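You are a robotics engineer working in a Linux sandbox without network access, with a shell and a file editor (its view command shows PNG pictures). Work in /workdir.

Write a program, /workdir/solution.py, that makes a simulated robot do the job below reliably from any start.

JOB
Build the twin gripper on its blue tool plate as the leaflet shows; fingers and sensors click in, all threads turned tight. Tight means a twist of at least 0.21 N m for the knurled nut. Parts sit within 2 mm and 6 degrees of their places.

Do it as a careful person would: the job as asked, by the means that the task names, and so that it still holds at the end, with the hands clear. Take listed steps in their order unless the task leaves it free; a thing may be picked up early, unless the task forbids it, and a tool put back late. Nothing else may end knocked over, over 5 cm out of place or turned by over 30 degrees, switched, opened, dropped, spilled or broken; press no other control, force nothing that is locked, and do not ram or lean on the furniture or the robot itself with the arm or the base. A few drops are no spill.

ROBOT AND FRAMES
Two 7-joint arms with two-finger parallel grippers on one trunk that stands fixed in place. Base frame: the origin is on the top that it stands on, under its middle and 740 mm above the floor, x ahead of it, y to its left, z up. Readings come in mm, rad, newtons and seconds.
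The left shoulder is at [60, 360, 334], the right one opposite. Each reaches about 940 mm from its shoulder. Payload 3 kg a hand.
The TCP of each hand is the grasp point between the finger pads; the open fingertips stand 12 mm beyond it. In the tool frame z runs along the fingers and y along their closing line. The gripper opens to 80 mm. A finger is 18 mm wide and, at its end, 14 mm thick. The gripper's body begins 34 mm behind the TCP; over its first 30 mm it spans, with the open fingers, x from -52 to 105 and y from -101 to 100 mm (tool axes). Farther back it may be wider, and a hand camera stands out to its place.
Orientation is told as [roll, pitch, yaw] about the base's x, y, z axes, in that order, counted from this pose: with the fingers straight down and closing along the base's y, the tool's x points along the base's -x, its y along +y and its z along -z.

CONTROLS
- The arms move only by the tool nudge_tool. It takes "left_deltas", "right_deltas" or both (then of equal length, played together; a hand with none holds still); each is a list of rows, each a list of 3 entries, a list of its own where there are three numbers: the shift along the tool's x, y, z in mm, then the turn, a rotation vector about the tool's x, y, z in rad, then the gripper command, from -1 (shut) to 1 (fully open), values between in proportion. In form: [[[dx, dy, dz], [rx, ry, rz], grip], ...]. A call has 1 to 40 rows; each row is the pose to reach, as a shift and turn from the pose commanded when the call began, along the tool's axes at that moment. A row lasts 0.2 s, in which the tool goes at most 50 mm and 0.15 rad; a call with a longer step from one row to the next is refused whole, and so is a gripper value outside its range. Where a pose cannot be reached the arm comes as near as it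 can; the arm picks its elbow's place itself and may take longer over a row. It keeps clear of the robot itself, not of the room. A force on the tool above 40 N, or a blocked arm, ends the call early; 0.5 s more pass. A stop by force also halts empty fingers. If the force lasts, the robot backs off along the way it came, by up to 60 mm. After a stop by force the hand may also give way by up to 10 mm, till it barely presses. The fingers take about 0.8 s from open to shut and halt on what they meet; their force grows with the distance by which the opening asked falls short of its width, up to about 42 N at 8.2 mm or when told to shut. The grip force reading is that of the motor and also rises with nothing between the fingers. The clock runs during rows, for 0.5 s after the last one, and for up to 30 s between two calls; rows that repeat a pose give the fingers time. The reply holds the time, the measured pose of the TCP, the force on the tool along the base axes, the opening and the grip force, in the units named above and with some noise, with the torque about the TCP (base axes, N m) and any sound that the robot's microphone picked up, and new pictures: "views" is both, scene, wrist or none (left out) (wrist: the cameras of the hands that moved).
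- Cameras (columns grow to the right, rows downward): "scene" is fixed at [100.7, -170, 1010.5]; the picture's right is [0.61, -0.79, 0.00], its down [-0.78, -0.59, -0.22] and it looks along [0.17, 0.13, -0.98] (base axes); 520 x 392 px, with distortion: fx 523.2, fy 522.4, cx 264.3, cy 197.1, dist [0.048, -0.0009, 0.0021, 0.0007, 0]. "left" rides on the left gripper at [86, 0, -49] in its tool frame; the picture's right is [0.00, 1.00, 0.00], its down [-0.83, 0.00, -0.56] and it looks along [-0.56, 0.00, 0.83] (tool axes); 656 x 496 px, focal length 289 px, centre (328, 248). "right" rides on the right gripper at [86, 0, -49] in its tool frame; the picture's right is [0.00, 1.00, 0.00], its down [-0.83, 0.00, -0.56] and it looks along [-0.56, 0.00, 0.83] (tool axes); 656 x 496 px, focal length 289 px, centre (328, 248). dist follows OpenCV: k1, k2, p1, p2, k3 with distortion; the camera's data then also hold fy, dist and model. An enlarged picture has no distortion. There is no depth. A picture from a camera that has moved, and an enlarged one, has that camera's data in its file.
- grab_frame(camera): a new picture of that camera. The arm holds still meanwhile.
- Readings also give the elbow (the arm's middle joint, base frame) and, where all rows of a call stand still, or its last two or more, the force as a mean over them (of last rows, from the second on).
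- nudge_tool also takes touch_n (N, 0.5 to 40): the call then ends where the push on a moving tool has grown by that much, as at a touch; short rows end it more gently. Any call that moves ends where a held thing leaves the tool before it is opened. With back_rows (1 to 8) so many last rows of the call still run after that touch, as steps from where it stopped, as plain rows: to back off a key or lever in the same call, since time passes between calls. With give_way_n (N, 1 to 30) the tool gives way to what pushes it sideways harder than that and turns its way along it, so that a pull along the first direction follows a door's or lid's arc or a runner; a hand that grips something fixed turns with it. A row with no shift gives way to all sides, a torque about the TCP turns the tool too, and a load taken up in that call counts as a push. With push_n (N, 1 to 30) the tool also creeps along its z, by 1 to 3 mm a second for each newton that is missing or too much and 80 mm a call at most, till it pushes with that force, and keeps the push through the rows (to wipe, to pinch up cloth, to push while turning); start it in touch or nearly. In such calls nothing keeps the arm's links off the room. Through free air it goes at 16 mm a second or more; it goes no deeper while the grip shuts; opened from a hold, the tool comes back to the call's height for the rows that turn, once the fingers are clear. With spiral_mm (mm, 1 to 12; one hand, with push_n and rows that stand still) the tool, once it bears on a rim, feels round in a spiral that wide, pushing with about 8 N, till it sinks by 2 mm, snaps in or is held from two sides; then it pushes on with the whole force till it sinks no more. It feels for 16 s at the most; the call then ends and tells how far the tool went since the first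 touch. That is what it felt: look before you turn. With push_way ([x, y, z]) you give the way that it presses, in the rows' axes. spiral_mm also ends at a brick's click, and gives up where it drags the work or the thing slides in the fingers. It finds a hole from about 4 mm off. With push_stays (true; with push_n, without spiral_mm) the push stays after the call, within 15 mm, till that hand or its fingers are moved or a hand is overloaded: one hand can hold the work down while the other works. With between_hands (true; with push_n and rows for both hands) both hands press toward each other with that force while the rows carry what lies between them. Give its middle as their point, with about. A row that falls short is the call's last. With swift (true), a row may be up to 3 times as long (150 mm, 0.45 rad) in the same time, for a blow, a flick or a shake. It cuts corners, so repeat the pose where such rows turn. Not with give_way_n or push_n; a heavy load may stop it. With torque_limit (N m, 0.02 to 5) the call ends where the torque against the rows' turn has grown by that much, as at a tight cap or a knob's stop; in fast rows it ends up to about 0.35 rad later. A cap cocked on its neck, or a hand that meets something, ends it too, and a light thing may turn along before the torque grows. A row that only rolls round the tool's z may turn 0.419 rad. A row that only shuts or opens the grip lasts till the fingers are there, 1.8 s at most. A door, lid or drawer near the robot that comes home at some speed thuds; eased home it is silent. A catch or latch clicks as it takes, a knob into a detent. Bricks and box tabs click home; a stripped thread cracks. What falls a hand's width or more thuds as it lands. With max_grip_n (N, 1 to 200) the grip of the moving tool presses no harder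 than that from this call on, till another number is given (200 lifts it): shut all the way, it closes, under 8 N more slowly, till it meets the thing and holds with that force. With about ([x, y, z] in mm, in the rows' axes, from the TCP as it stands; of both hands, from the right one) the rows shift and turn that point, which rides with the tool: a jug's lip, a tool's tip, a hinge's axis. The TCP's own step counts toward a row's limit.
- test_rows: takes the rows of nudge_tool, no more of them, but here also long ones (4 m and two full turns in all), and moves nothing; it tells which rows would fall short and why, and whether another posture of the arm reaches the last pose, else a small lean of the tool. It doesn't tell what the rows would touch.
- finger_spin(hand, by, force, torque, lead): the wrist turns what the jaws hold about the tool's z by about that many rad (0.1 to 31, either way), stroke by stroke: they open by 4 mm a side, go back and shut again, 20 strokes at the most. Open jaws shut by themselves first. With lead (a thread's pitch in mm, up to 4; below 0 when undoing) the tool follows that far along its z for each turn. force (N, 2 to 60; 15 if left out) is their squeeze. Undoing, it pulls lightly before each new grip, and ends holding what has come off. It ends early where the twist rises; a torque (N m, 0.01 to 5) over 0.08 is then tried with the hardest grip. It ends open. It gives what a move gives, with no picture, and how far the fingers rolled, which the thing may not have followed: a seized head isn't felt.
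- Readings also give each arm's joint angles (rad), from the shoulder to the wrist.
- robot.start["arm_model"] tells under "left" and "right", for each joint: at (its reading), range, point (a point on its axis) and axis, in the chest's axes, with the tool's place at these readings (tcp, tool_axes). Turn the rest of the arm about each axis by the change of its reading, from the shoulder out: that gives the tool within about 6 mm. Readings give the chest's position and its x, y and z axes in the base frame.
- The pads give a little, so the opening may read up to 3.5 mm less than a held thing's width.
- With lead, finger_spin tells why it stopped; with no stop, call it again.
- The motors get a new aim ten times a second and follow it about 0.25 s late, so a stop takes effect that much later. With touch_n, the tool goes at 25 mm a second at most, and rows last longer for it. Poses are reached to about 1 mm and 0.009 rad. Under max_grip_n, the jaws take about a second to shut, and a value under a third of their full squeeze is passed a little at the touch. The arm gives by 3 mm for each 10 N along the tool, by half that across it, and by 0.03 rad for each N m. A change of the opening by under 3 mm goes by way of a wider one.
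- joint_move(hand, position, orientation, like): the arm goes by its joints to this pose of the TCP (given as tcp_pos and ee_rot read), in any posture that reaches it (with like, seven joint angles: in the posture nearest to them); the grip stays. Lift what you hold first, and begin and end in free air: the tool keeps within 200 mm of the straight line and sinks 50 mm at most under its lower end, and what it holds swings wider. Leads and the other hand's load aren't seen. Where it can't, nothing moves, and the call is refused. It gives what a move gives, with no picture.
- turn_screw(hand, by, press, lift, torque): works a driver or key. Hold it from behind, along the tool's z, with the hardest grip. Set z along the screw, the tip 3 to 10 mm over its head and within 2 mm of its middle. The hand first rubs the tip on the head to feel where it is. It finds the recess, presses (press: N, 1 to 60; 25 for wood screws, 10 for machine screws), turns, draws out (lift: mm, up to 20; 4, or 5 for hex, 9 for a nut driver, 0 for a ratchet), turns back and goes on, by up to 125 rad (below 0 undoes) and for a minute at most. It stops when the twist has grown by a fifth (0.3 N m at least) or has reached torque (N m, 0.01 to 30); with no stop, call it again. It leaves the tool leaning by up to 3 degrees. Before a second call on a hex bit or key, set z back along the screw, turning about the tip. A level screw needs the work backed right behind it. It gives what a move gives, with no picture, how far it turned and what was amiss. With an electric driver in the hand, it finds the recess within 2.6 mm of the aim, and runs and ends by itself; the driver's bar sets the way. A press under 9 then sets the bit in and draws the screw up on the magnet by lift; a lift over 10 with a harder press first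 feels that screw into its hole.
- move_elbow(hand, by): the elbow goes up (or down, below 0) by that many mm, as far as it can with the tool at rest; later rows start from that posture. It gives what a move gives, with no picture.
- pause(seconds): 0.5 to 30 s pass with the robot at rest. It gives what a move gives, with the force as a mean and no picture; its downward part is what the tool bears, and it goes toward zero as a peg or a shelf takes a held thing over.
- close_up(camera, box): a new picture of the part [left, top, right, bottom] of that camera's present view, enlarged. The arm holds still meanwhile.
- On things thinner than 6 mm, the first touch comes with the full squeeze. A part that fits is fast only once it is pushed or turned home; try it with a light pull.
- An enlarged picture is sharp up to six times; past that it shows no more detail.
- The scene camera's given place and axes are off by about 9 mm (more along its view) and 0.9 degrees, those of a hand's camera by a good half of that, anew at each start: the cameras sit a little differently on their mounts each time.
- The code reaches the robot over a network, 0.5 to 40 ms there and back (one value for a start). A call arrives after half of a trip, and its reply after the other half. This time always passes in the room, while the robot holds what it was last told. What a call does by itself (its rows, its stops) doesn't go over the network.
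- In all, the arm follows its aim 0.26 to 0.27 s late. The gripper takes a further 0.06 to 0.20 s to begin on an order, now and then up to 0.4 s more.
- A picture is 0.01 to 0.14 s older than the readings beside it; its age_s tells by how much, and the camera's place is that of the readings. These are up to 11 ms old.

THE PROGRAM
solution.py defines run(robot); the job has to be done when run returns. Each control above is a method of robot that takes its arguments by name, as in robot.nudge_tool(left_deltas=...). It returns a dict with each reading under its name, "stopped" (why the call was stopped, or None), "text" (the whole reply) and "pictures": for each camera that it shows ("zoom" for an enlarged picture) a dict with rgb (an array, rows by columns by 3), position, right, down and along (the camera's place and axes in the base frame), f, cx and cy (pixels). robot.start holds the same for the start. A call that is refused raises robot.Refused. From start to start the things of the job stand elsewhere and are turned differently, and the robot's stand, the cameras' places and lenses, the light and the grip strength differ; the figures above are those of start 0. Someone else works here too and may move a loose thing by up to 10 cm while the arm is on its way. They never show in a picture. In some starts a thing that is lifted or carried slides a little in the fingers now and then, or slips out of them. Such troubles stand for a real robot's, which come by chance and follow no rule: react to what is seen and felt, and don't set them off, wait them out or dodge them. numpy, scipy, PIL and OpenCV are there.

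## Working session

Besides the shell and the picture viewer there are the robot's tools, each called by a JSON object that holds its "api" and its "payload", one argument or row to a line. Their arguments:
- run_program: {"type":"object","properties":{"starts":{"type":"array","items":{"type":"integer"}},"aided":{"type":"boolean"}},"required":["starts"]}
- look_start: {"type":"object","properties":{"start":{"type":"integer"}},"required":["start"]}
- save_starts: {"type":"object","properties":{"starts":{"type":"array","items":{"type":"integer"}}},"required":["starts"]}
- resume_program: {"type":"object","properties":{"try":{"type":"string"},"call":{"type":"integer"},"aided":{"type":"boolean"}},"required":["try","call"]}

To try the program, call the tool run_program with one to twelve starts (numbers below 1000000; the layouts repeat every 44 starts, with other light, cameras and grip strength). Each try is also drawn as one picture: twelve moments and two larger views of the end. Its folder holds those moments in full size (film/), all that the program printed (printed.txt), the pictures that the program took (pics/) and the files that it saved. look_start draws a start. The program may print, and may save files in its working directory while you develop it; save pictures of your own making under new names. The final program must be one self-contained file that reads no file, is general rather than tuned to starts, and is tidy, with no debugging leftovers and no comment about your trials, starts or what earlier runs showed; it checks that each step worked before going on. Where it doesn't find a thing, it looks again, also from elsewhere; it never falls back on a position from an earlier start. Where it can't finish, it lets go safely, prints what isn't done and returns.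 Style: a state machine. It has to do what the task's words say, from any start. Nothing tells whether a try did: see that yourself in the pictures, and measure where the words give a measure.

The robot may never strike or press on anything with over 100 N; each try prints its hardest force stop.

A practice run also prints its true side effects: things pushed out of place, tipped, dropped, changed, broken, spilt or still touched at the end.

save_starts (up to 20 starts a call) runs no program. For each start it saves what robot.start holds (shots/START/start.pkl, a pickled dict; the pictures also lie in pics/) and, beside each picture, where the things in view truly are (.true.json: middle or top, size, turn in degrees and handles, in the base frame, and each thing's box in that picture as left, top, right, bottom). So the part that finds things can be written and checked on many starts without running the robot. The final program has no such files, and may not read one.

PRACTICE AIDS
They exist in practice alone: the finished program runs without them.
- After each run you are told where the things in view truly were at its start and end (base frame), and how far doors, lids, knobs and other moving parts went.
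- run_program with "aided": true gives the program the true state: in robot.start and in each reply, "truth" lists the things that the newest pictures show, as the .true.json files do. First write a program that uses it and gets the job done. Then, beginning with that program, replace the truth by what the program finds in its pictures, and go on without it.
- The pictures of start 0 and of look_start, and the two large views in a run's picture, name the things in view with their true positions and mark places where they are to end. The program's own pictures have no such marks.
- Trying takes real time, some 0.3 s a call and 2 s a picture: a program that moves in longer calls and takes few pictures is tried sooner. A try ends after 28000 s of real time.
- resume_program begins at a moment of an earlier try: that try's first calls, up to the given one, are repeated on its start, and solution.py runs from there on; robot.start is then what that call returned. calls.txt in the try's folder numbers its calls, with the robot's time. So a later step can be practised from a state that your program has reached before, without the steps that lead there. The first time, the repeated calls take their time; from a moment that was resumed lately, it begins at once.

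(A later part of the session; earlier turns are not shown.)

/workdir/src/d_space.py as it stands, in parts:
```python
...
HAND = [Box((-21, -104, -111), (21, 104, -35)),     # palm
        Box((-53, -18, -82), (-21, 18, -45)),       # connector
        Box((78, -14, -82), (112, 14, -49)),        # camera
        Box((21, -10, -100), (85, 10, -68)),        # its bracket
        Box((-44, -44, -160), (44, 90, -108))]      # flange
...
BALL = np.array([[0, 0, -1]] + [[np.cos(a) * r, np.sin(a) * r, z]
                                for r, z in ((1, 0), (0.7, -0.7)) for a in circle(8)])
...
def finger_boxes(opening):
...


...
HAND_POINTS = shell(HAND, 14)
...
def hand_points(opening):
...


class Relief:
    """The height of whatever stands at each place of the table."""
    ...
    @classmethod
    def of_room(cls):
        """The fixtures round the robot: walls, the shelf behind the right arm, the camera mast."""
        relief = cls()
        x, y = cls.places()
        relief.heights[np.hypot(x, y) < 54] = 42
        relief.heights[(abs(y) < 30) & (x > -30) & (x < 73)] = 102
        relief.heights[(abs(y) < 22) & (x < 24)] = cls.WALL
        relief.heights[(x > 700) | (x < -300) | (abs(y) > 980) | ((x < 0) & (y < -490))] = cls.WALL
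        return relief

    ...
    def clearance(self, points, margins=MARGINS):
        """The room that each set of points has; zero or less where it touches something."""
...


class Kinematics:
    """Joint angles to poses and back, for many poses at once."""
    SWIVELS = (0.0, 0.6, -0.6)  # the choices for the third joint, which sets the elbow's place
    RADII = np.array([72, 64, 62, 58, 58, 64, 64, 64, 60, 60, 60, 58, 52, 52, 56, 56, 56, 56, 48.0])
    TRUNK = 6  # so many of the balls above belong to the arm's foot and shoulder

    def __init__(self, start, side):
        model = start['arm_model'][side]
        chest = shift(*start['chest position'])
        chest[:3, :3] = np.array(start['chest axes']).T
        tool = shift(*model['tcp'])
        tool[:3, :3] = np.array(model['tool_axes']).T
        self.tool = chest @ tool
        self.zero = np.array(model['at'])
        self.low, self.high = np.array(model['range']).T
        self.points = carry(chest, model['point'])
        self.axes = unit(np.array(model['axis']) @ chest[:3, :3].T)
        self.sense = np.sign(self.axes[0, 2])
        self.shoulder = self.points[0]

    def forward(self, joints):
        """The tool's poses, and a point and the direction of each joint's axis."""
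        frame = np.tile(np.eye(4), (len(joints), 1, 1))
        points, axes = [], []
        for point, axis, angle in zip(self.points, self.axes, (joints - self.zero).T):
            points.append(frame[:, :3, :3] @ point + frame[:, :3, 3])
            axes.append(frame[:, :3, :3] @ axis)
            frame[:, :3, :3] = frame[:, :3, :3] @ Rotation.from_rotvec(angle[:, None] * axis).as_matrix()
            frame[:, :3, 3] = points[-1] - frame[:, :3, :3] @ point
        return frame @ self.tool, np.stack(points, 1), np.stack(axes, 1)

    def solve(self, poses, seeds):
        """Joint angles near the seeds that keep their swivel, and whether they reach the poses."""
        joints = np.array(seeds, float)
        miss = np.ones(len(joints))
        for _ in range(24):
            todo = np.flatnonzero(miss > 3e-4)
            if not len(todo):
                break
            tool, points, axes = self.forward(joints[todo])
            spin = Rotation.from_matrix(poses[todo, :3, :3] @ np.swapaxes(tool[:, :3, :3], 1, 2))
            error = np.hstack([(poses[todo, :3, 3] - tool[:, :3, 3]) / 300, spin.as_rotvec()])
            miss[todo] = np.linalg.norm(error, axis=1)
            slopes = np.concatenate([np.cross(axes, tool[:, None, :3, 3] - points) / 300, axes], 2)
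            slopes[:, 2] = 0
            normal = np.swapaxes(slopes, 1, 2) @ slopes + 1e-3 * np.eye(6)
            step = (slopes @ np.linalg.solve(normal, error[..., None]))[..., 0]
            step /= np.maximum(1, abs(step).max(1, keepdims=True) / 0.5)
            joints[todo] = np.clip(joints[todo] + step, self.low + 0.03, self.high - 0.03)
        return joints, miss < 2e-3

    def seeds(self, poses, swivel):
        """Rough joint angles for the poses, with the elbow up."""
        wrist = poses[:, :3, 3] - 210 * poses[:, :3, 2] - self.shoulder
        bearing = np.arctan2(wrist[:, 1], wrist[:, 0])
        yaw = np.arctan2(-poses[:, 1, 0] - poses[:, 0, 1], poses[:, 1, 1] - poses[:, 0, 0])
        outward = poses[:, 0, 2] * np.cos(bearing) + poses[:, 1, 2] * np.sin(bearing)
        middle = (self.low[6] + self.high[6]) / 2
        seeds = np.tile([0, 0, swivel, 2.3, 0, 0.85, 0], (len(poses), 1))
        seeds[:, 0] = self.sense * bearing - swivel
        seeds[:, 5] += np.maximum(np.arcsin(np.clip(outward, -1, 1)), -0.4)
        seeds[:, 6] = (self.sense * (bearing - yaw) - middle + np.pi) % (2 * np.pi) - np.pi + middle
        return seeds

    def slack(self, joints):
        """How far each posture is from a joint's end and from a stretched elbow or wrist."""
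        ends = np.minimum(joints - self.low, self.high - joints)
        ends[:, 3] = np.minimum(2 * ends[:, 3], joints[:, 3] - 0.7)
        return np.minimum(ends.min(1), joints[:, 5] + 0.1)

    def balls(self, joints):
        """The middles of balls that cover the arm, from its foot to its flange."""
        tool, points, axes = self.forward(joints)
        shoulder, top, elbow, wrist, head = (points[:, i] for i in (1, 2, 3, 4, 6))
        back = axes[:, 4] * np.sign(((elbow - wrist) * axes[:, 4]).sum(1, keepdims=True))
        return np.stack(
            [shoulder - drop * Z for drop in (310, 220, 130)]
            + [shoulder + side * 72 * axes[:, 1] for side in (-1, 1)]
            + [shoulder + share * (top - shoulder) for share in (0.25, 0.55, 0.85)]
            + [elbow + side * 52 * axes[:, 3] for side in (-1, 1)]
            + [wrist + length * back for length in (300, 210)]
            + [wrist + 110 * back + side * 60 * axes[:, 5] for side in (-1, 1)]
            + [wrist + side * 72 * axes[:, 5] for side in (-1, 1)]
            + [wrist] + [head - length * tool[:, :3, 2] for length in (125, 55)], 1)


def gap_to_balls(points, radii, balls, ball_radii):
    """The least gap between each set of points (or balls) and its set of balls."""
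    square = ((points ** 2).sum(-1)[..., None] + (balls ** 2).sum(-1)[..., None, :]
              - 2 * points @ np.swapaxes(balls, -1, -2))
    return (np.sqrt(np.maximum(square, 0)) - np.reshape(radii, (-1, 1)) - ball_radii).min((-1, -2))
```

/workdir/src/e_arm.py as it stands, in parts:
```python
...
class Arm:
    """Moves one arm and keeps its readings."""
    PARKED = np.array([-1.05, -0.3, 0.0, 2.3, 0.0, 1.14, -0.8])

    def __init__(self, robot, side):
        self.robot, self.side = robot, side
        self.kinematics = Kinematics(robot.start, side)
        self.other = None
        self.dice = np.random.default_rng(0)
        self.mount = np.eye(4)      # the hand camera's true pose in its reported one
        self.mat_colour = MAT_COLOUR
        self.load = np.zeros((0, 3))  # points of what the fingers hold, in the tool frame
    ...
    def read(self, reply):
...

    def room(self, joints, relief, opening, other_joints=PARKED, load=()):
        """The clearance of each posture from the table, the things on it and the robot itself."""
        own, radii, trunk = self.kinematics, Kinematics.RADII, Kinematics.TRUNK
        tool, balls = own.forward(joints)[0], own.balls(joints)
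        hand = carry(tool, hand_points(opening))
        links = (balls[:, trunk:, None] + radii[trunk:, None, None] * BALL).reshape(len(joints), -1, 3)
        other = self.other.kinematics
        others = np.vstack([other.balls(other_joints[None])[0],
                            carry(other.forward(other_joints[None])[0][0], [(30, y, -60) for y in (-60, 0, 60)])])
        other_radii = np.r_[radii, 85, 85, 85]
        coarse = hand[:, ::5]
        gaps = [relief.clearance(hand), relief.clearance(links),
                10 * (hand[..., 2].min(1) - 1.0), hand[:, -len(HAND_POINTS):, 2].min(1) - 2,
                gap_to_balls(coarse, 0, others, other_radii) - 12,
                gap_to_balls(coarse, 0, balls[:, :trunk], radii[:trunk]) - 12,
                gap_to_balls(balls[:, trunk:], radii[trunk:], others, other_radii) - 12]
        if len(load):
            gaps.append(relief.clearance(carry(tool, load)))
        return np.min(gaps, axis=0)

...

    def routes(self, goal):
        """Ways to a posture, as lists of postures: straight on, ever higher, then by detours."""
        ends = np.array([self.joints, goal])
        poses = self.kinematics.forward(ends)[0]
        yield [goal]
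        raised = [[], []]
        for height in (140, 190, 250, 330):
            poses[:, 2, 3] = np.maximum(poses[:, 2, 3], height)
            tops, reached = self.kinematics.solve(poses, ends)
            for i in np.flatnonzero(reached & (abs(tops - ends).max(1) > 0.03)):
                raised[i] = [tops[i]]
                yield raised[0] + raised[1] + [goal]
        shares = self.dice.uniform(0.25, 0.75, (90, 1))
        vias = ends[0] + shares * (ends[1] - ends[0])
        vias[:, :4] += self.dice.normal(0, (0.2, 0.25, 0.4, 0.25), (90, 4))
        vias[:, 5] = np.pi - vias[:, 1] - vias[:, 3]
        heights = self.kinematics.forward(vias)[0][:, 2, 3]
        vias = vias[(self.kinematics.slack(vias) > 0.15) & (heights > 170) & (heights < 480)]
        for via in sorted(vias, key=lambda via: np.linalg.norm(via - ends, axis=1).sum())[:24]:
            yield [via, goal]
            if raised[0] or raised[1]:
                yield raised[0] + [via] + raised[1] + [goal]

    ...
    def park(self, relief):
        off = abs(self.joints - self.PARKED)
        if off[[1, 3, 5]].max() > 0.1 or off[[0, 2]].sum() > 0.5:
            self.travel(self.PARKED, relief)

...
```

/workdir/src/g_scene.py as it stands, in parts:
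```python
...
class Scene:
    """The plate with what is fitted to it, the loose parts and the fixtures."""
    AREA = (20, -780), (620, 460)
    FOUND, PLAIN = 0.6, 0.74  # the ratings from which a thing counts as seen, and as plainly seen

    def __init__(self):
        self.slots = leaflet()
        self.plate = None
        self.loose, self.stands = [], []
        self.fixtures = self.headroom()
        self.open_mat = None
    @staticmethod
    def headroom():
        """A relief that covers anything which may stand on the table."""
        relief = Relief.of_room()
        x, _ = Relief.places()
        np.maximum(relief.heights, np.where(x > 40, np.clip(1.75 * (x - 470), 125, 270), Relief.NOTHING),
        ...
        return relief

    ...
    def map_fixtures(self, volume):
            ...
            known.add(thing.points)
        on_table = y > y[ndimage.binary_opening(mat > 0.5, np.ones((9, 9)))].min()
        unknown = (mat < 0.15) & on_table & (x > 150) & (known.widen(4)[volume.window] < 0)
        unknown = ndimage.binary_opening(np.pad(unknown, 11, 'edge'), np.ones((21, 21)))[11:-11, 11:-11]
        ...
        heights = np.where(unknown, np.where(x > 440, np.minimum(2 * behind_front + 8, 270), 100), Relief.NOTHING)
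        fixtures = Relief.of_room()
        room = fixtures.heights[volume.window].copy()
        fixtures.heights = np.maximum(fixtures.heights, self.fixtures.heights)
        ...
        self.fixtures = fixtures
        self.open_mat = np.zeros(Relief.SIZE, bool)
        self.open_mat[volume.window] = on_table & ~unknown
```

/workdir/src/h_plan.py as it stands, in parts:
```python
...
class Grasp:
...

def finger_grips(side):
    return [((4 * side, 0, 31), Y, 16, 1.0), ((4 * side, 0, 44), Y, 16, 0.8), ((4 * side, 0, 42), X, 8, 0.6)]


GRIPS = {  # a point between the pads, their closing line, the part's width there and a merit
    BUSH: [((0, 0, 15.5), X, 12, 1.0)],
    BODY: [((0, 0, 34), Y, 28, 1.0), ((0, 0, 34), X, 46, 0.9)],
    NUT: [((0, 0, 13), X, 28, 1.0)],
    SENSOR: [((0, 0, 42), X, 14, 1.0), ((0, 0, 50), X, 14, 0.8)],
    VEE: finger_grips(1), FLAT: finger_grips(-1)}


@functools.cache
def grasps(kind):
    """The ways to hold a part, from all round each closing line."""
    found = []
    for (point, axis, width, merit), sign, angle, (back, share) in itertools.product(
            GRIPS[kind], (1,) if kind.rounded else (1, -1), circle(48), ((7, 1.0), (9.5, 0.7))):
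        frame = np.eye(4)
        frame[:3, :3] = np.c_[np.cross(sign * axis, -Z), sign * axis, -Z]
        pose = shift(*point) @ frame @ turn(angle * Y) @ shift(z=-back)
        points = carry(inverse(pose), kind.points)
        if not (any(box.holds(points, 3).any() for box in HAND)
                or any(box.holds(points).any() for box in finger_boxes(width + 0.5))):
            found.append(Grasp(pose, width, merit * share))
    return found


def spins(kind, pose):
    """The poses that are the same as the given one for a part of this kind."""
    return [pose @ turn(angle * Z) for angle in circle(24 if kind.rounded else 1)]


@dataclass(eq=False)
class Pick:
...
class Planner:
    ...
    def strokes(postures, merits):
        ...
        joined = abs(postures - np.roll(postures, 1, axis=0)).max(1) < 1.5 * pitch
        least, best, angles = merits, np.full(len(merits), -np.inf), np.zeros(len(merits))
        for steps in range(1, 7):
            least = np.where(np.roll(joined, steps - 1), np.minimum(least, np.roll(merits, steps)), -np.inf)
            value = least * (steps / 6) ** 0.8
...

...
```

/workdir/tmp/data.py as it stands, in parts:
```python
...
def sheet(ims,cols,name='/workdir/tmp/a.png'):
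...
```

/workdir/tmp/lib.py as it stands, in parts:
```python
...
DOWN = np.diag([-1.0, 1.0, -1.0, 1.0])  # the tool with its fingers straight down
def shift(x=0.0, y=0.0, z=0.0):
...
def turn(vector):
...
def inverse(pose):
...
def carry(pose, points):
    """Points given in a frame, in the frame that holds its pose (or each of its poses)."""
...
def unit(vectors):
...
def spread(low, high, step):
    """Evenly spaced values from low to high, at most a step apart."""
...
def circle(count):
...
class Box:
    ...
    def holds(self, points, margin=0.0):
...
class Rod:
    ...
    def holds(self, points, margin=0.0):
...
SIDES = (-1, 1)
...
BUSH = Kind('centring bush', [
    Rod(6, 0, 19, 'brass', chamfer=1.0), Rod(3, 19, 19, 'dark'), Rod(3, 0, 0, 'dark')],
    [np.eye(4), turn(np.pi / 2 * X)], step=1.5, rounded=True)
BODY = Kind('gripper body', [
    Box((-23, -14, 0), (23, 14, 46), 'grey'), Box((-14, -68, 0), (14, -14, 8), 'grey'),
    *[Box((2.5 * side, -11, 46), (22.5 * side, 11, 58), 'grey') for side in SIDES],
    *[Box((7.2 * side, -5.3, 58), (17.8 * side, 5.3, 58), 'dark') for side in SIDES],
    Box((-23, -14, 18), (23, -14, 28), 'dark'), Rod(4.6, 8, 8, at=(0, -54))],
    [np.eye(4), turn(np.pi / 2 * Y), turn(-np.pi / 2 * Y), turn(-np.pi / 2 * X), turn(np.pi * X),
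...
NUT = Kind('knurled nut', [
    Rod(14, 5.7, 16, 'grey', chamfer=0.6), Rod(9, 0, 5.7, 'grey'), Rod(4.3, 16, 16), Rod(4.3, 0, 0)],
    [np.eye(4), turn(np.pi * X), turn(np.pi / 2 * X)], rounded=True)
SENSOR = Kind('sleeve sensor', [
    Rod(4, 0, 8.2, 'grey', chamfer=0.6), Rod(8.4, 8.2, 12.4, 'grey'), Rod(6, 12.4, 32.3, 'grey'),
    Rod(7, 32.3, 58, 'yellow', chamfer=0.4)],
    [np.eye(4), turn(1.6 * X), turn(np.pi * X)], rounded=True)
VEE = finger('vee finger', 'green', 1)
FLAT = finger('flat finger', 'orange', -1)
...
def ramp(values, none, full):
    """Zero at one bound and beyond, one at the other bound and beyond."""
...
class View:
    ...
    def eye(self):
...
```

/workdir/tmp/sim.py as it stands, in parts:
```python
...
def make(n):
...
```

View /workdir/tmp/a.png

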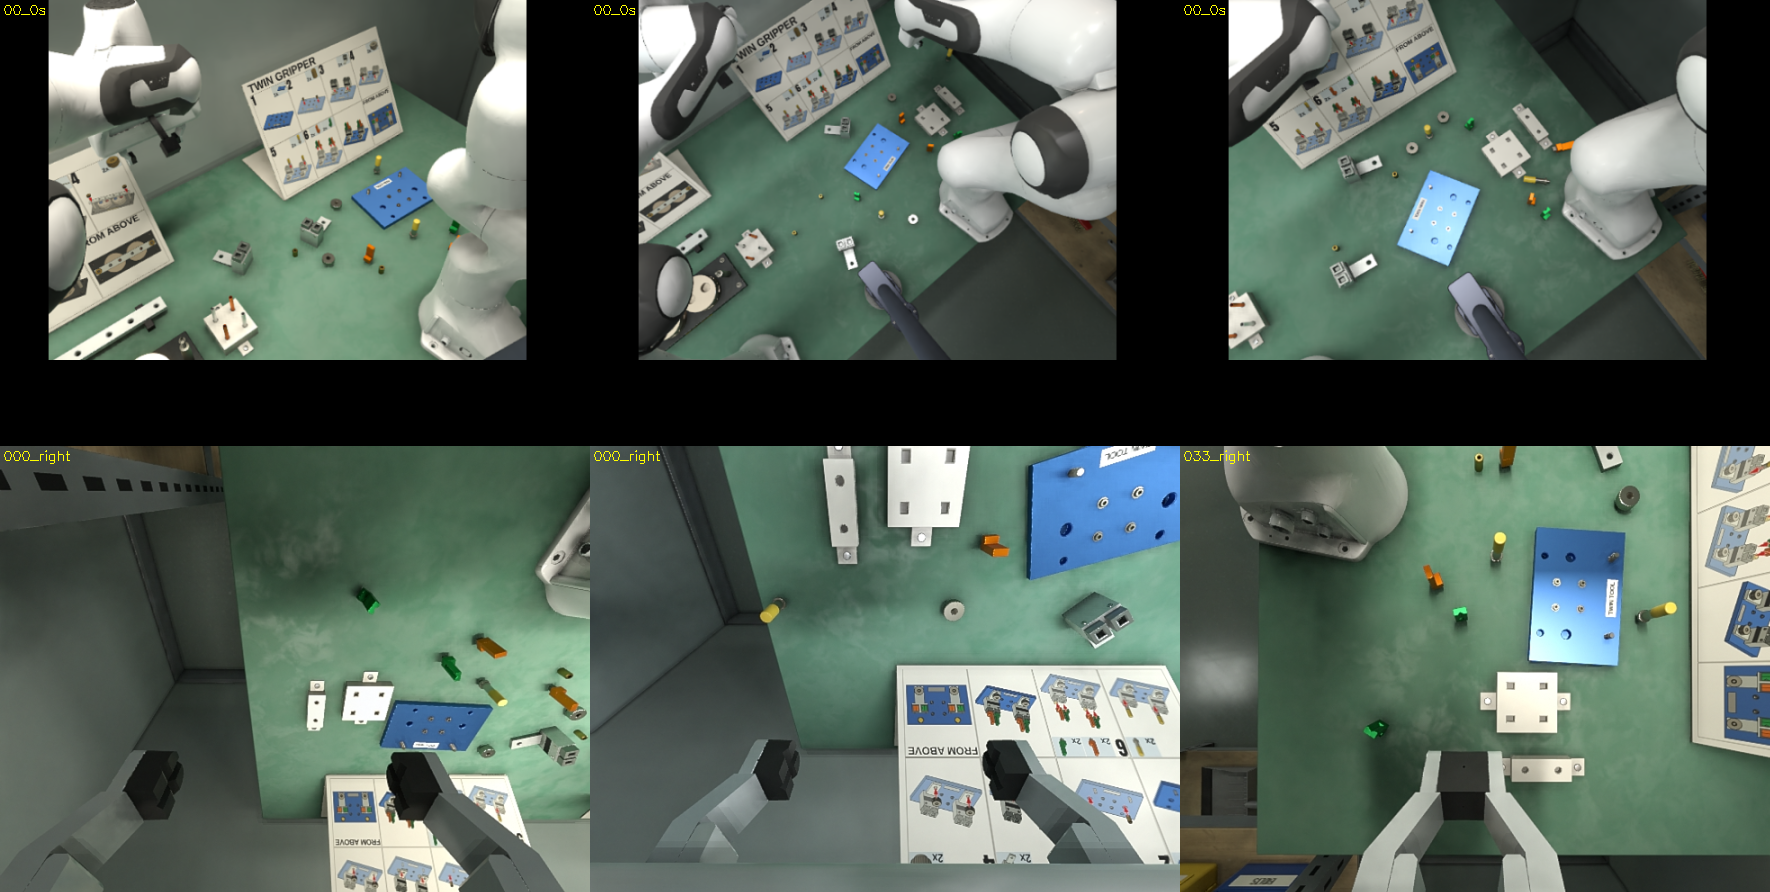

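```bash
cd /workdir
python - <<'EOF'
s=open('src/d_space.py').read()
a=s.index('class Kinematics'); b=s.index('def gap_to_balls')
s=s[:a]+'''class Kinematics:
    """Joint angles to poses and back, for many poses at once."""
    PARKED = np.array([-1.05, -0.3, 0.0, 2.3, 0.0, 1.14, -0.8])
    RADII = np.array([72, 64, 62, 58, 58, 64, 64, 64, 60, 60, 60, 56, 44, 56, 56, 56, 48.0])
    TRUNK, WRIST = slice(0, 5), slice(13, None)  # which of these balls belong to the arm's foot and to its end
    SLACK = 0.45  # a distance from the joints' ends that is wide enough

    def __init__(self, start, side):
        model = start['arm_model'][side]
        chest = shift(*start['chest position'])
        chest[:3, :3] = np.array(start['chest axes']).T
        tool = shift(*model['tcp'])
        tool[:3, :3] = np.array(model['tool_axes']).T
        self.tool = chest @ tool
        self.zero = np.array(model['at'])
        self.low, self.high = np.array(model['range']).T
        self.points = carry(chest, model['point'])
        self.axes = unit(np.array(model['axis']) @ chest[:3, :3].T)
        self.shoulder = self.points[0]
        self.inner_side = -np.sign(self.forward(0 * self.zero[None])[2][0, 5, 1] * self.shoulder[1])

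    def forward(self, joints):
        """The tool's poses, and a point and the direction of each joint's axis."""
        frame = np.tile(np.eye(4), (len(joints), 1, 1))
        points, axes = [], []
        for point, axis, angle in zip(self.points, self.axes, (joints - self.zero).T):
            points.append(frame[:, :3, :3] @ point + frame[:, :3, 3])
            axes.append(frame[:, :3, :3] @ axis)
            frame[:, :3, :3] = frame[:, :3, :3] @ Rotation.from_rotvec(angle[:, None] * axis).as_matrix()
            frame[:, :3, 3] = points[-1] - frame[:, :3, :3] @ point
        return frame @ self.tool, np.stack(points, 1), np.stack(axes, 1)

    def solve(self, poses, seeds):
        """Joint angles near the seeds but away from the joints' ends, and whether they reach the poses."""
        joints = np.array(seeds, float)
        miss = np.ones(len(joints))
        for turn_number in range(22):
            todo = np.flatnonzero((miss > 3e-4) & ((miss < 0.15) | (turn_number < 10)))
            if not len(todo):
                break
            tool, points, axes = self.forward(joints[todo])
            spin = Rotation.from_matrix(poses[todo, :3, :3] @ np.swapaxes(tool[:, :3, :3], 1, 2))
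            error = np.hstack([(poses[todo, :3, 3] - tool[:, :3, 3]) / 300, spin.as_rotvec()])
            miss[todo] = np.linalg.norm(error, axis=1)
            slopes = np.concatenate([np.cross(axes, tool[:, None, :3, 3] - points) / 300, axes], 2)
            ease = np.clip(joints[todo], self.low + self.SLACK, self.high - self.SLACK) - joints[todo]
            ease *= 0.5 * (turn_number < 10)
            error -= (ease[:, None] @ slopes)[:, 0]
            normal = np.swapaxes(slopes, 1, 2) @ slopes + 1e-3 * np.eye(6)
            step = ease + (slopes @ np.linalg.solve(normal, error[..., None]))[..., 0]
            step /= np.maximum(1, abs(step).max(1, keepdims=True) / 0.5)
            joints[todo] = np.clip(joints[todo] + step, self.low + 0.03, self.high - 0.03)
        return joints, miss < 2e-3

    def seeds(self, poses, swivel, flip):
        """Rough joint angles for the poses, with the third and the fifth joint as given."""
        wrist = poses[:, :3, 3] - 210 * poses[:, :3, 2] - self.shoulder
        bearing = np.arctan2(wrist[:, 1], wrist[:, 0])
        seeds = np.tile([0, 0.3, swivel, 2.8, flip, 0.1, 0] if flip else [0, 0.2, swivel, 2.2, 0, 0.75, 0], (len(poses), 1))
        seeds[:, 0] = np.sign(self.axes[0, 2]) * bearing - swivel
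        tool, _, axes = self.forward(seeds)
        rest = np.swapaxes(tool[:, :3, :3], 1, 2) @ poses[:, :3, :3]
        roll = np.arctan2(rest[:, 1, 0] - rest[:, 0, 1], rest[:, 0, 0] + rest[:, 1, 1])
        middle = (self.low[6] + self.high[6]) / 2
        seeds[:, 6] = (roll * (axes[:, 6] * tool[:, :3, 2]).sum(1) - middle + np.pi) % (2 * np.pi) - np.pi + middle
        return seeds

    def slack(self, joints):
        """How far each posture is from a joint's end and from a stretched elbow."""
        ends = np.minimum(joints - self.low, self.high - joints)
        ends[:, 3] = np.minimum(2 * ends[:, 3], joints[:, 3] - 0.7)
        return ends.min(1)

    def balls(self, joints):
        """The middles of balls that cover the arm, from its foot to its flange."""
        tool, points, axes = self.forward(joints)
        shoulder, top, elbow, wrist, flange = (points[:, i] for i in (1, 2, 3, 4, 6))
        back = axes[:, 4] * np.sign(((elbow - wrist) * axes[:, 4]).sum(1, keepdims=True))
        return np.stack(
            [shoulder - drop * Z for drop in (310, 220, 130)]
            + [shoulder + side * 72 * axes[:, 1] for side in SIDES]
            + [shoulder + share * (top - shoulder) for share in (0.25, 0.55, 0.85)]
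            + [elbow + side * 52 * axes[:, 3] for side in SIDES]
            + [wrist + length * back + self.inner_side * offset * axes[:, 5]
               for length, offset in ((300, 0), (205, 25), (105, 80), (0, 75), (0, 0))]
            + [flange - length * tool[:, :3, 2] for length in (130, 55)], 1)


'''+s[b:]
s=s.replace('''    def of_room(cls):
        """The fixtures round the robot: walls, the shelf behind the right arm, the camera mast."""''','''    def of_room(cls, edge=-450.0):
        """The camera mast, the walls, and the shelf that stands beyond the table's right edge."""''')
s=s.replace('''(x > 700) | (x < -300) | (abs(y) > 980) | ((x < 0) & (y < -490))]''','''(x > 700) | (x < -300) | (y > 980) | (y < edge - 530) | ((x < 0) & (y < edge - 40))]''')
open('src/d_space.py','w').write(s)

s=open('src/e_arm.py').read()
a=s.index('    def room(self'); b=s.index('    def routes(')
s=s[:a]+'''    def other_balls(self, joints):
        """Balls that cover the other arm and its hand in a posture, and their radii."""
        other = self.other.kinematics
        hand = carry(other.forward(joints[None])[0][0], [(30, y, -60) for y in (-60, 0, 60)])
        return np.vstack([other.balls(joints[None])[0], hand]), np.r_[Kinematics.RADII, 85, 85, 85]

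    def hand_room(self, poses, relief, opening, others):
        """The hand's clearance from the table, the things on it and the other arm."""
        hand = carry(poses, hand_points(opening))
        return np.min([relief.clearance(hand), 10 * (hand[..., 2].min(1) - 1), hand[:, -len(HAND_POINTS):, 2].min(1) - 2,
                       gap_to_balls(hand[:, ::3], 0, *others) - self.APART], axis=0)

    def arm_room(self, joints, relief, others):
        """The clearance of the arm's links, and that of the hand from the arm's own foot."""
        balls, radii = self.kinematics.balls(joints), Kinematics.RADII
        trunk, wrist, links = Kinematics.TRUNK, Kinematics.WRIST, slice(Kinematics.TRUNK.stop, None)
        skin = (balls[:, links, None] + radii[links, None, None] * BALL).reshape(len(joints), -1, 3)
        hand = carry(self.kinematics.forward(joints)[0], HAND_POINTS[::3])
        return np.min([relief.clearance(skin),
                       gap_to_balls(balls[:, links], radii[links], *others) - self.APART,
                       gap_to_balls(balls[:, wrist], radii[wrist], balls[:, trunk], radii[trunk]) - self.APART,
                       gap_to_balls(hand, 0, balls[:, trunk], radii[trunk]) - self.APART], axis=0)

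    def postures(self, poses, relief, opening, rise=0.0):
        """For each pose its best posture, that posture after a rise, and their merit (zero: none)."""
        poses, kinematics = np.reshape(poses, (-1, 4, 4)), self.kinematics
        raised, others = shift(z=rise) @ poses, self.other_balls(Kinematics.PARKED)
        best, merit, hand_room = np.zeros((2, len(poses), 7)), np.zeros(len(poses)), np.zeros(len(poses))
        reach = np.linalg.norm((carry(poses, [-210 * Z])[:, 0] - kinematics.shoulder)[:, :2], axis=1)
        for todo in np.array_split(np.flatnonzero(reach < 790), len(poses) // 400 + 1):
            hand_room[todo] = self.hand_room(poses[todo], relief, opening, others)
        for swivel, flip, share in self.STYLES:
            todo = np.flatnonzero((hand_room >= 2) & (merit < 0.9 * share * np.sqrt(ramp(hand_room, 0, 20)))
                                  & (reach < (350 if flip else 790)))
            if len(todo):
                low, reached = kinematics.solve(poses[todo], kinematics.seeds(poses[todo], swivel, flip))
                todo, low = todo[reached], low[reached]
            if len(todo):
                high, reached = kinematics.solve(raised[todo], low)
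                slack = np.minimum(kinematics.slack(low), kinematics.slack(high))
                room = np.min([hand_room[todo], self.arm_room(low, relief, others), self.arm_room(high, relief, others)], 0)
                value = share * np.sqrt(ramp(room, 0, 20) * ramp(slack, 0, Kinematics.SLACK))
                better = reached & (slack > 0.1) & (room >= 2) & (value > merit[todo])
                merit[todo[better]] = value[better]
                best[:, todo[better]] = low[better], high[better]
        return best[0], best[1], merit

    def path_room(self, postures, relief):
        """The clearance at each step of a way through the postures."""
        steps = np.vstack([a + (b - a) * spread(0, 1, 0.04 / max(abs(b - a).max(), 0.04))[:, None]
                           for a, b in zip(postures, postures[1:])])
        poses, others = self.kinematics.forward(steps)[0], self.other_balls(self.other.joints)
        rooms = [self.hand_room(poses, relief, round(self.width), others), self.arm_room(steps, relief, others)]
        if len(self.load):
            rooms.append(relief.clearance(carry(poses, self.load)))
        return np.min(rooms, axis=0)

'''+s[b:]
s=s.replace('''    PARKED = np.array([-1.05, -0.3, 0.0, 2.3, 0.0, 1.14, -0.8])
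''','''    APART = 12.0  # what the robot keeps between its own links
    STYLES = [(0, 0, 1.0)] + [(sign * swivel, sign * flip, share) for sign in SIDES  # third joint, fifth joint, merit
                              for swivel, flip, share in ((0.7, 0, 0.9), (0, 1.2, 0.6), (0, 2.3, 0.5))]
''')
s=s.replace("self.PARKED","Kinematics.PARKED")
open('src/e_arm.py','w').write(s)

s=open('src/g_scene.py').read()
s=s.replace("AREA = (20, -780), (620, 460)","AREA = (20, -880), (620, 460)")
s=s.replace('''        on_table = y > y[ndimage.binary_opening(mat > 0.5, np.ones((9, 9)))].min()
''','''        edge = y[ndimage.binary_opening(mat > 0.5, np.ones((9, 9)))].min()
        on_table = y > edge
''')
a=s.index("        fixtures = Relief.of_room()\n        room"); b=s.index("        self.open_mat = np.zeros")
s=s[:a]+'''        self.fixtures = self.headroom(edge)
        self.fixtures.heights[volume.window] = np.maximum(Relief.of_room(edge).heights[volume.window], heights)
'''+s[b:]
s=s.replace('''    def headroom():
        """A relief that covers anything which may stand on the table."""
        relief = Relief.of_room()
''','''    def headroom(*edge):
        """A relief that covers anything which may stand on the table."""
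        relief = Relief.of_room(*edge)
''')
open('src/g_scene.py','w').write(s)

s=open('src/h_plan.py').read()
a=s.index('def finger_grips'); b=s.index('def spins')
s=s[:a]+'''def finger_grips(side):
    return [((4 * side, 0, 31), Y, 16, 1.0), ((4 * side, 0, 44), Y, 16, 0.8), ((4 * side, 0, 42), X, 8, 0.6),
            ((2 * side, 0, 26.5), Z, 53, 0.5)]


GRIPS = {  # a point between the pads, their closing line, the part's width there and a merit
    BUSH: [((0, 0, 15.5), X, 12, 1.0), ((0, 0, 9.5), Z, 19, 0.5)],
    BODY: [((0, 0, 34), Y, 28, 1.0), ((0, 0, 34), X, 46, 0.9), ((0, 0, 29), Z, 58, 0.5)],
    NUT: [((0, 0, 13), X, 28, 1.0), ((0, 0, 8), Z, 16, 0.5)],
    SENSOR: [((0, 0, 42), X, 14, 1.0), ((0, 0, 50), X, 14, 0.8), ((0, 0, 29), Z, 58, 0.5)],
    VEE: finger_grips(1), FLAT: finger_grips(-1)}


@functools.cache
def grasps(kind):
    """The ways to hold a part, from all round each closing line and more or less deep in the fingers."""
    found = []
    for point, axis, width, merit in GRIPS[kind]:
        approach, count = (X, 1 if kind.rounded else 12) if axis is Z else (-Z, 48)
        for sign, angle, (back, share) in itertools.product(
                (1,) if kind.rounded and axis is X else SIDES, circle(count), ((7, 1.0), (9.5, 0.7), (12, 0.3))):
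            frame = np.eye(4)
            frame[:3, :3] = np.c_[np.cross(sign * axis, approach), sign * axis, approach]
            pose = shift(*point) @ frame @ turn(angle * Y) @ shift(z=-back)
            points = carry(inverse(pose), kind.points)
            on_pads = points[(abs(points[:, 0]) < 8) & (abs(points[:, 2] - 2.5) < 8), 1]
            if (min((side * on_pads > width / 2 - 1).sum() for side in SIDES) > 3
                    and not any(box.holds(points, 3).any() for box in HAND)
                    and not any(box.holds(points).any() for box in finger_boxes(width + 0.5))):
                found.append(Grasp(pose, width, merit * share))
    return found


'''+s[b:]
s=s.replace("least, best, angles = merits, np.full(len(merits), -np.inf), np.zeros(len(merits))","least, best, angles = merits, np.zeros(len(merits)), np.zeros(len(merits))")
s=s.replace("np.roll(merits, steps)), -np.inf)","np.roll(merits, steps)), 0)")
open('src/h_plan.py','w').write(s)
EOF
cd tmp; cat > reach.py <<'EOF'
from sim import *
arms,S=make(0); rel=Relief.of_room(-850); ims=[]
xs,ys=np.arange(560,40,-20),np.arange(400,-760,-20)
for a in arms:
    t0=time.time()
    poses=[shift(x,y,22)@turn(w*Z)@DOWN for x in xs for y in ys for w in circle(6)]
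    m=a.postures(poses,rel,25,75)[2].reshape(len(xs),len(ys),-1); print(time.time()-t0,len(poses))
    for im in (m.max(2),(m>0).mean(2)):
        ims.append(cv2.resize(cv2.applyColorMap((im*255).astype('u1'),cv2.COLORMAP_TURBO),None,fx=10,fy=10,interpolation=0))
        for y in (360,-360): cv2.circle(ims[-1],(int((400-y)/2+5),int((560-60)/2+5)),36,(255,255,255))
sheet(ims,2)
EOF
python reach.py
```

```text
4.1519775390625 9048
6.254518270492554 9048
```

View /workdir/tmp/a.png

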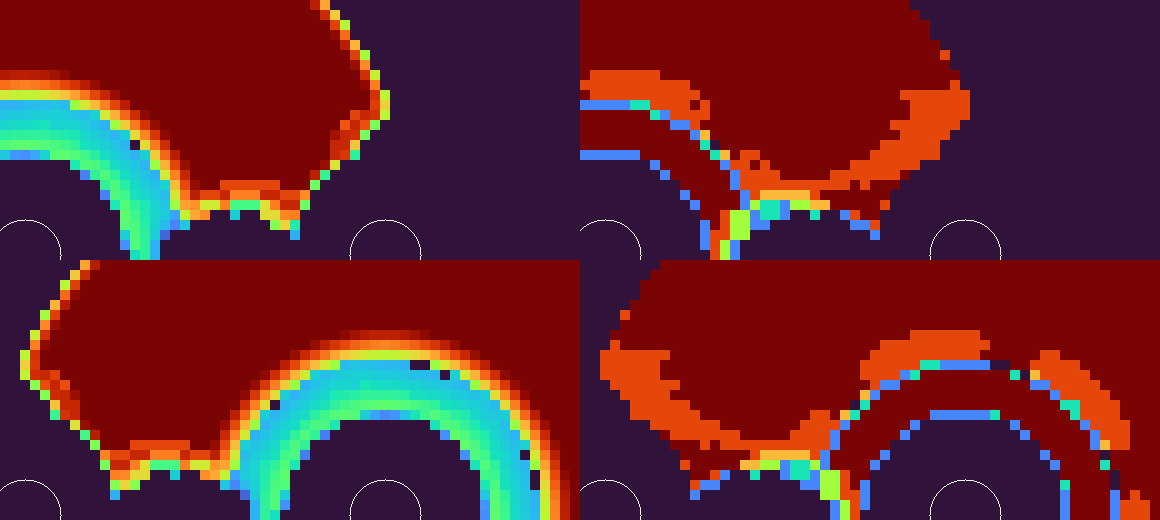

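```bash
cd /workdir/tmp; (timeout 500 python sim.py 30 19 21 38 12 0 > o1.txt 2>&1 & sleep 2; timeout 500 python sim.py 4 3 13 16 2 40 > o2.txt 2>&1; wait); cat o1.txt o2.txt
```

```text
30 94s/51s lbus:58/42 rbus:56/42 lbod:97/84 rbod:96/84 rnut:84/36s60 lnut:33/44s60 lsen:99/63 lsen>set24:5/80 rsen:100/52 lvee:98/91 lfla:48/100 lvee>set60:11/100 lvee:98/45 STUCK(the flat finger on the left,picks 0 at [ 185. -362.    8.])
4 112s/27s lbus:58/42 lbus:37/42 lbod:80/96 lbod:42/43 lnut:100/36s60 rnut:96/12s30 rsen:100/33 rsen:52/60 lfla:79/100 rvee:25/92 rvee>set31:59/100 lvee:97/45 rfla>set52:16/100 lfla:99/28
3 93s/27s lbus:69/42 rbus:62/21 lbod:98/84 lbod:83/75 lnut:100/36s60 lnut:41/36s60 lsen:100/57 lsen:93/40 lfla:58/65 rvee:43/30 rvee>set0:99/100 lvee:91/84 STUCK(the flat finger on the left,picks 6 at [ 349. -385.    8.])
13 224s/47s lbus:67/42 rbus>set0:58/100 lbus:67/34 lbod:97/68 lbod:58/62 lnut:98/33s60 rnut:67/18s45 lsen:100/63 lsen:51/28 lvee:80/84 rfla:64/23 rvee>set8:98/100 lvee:68/84 rfla>set38:35/100 lfla:85/32
```

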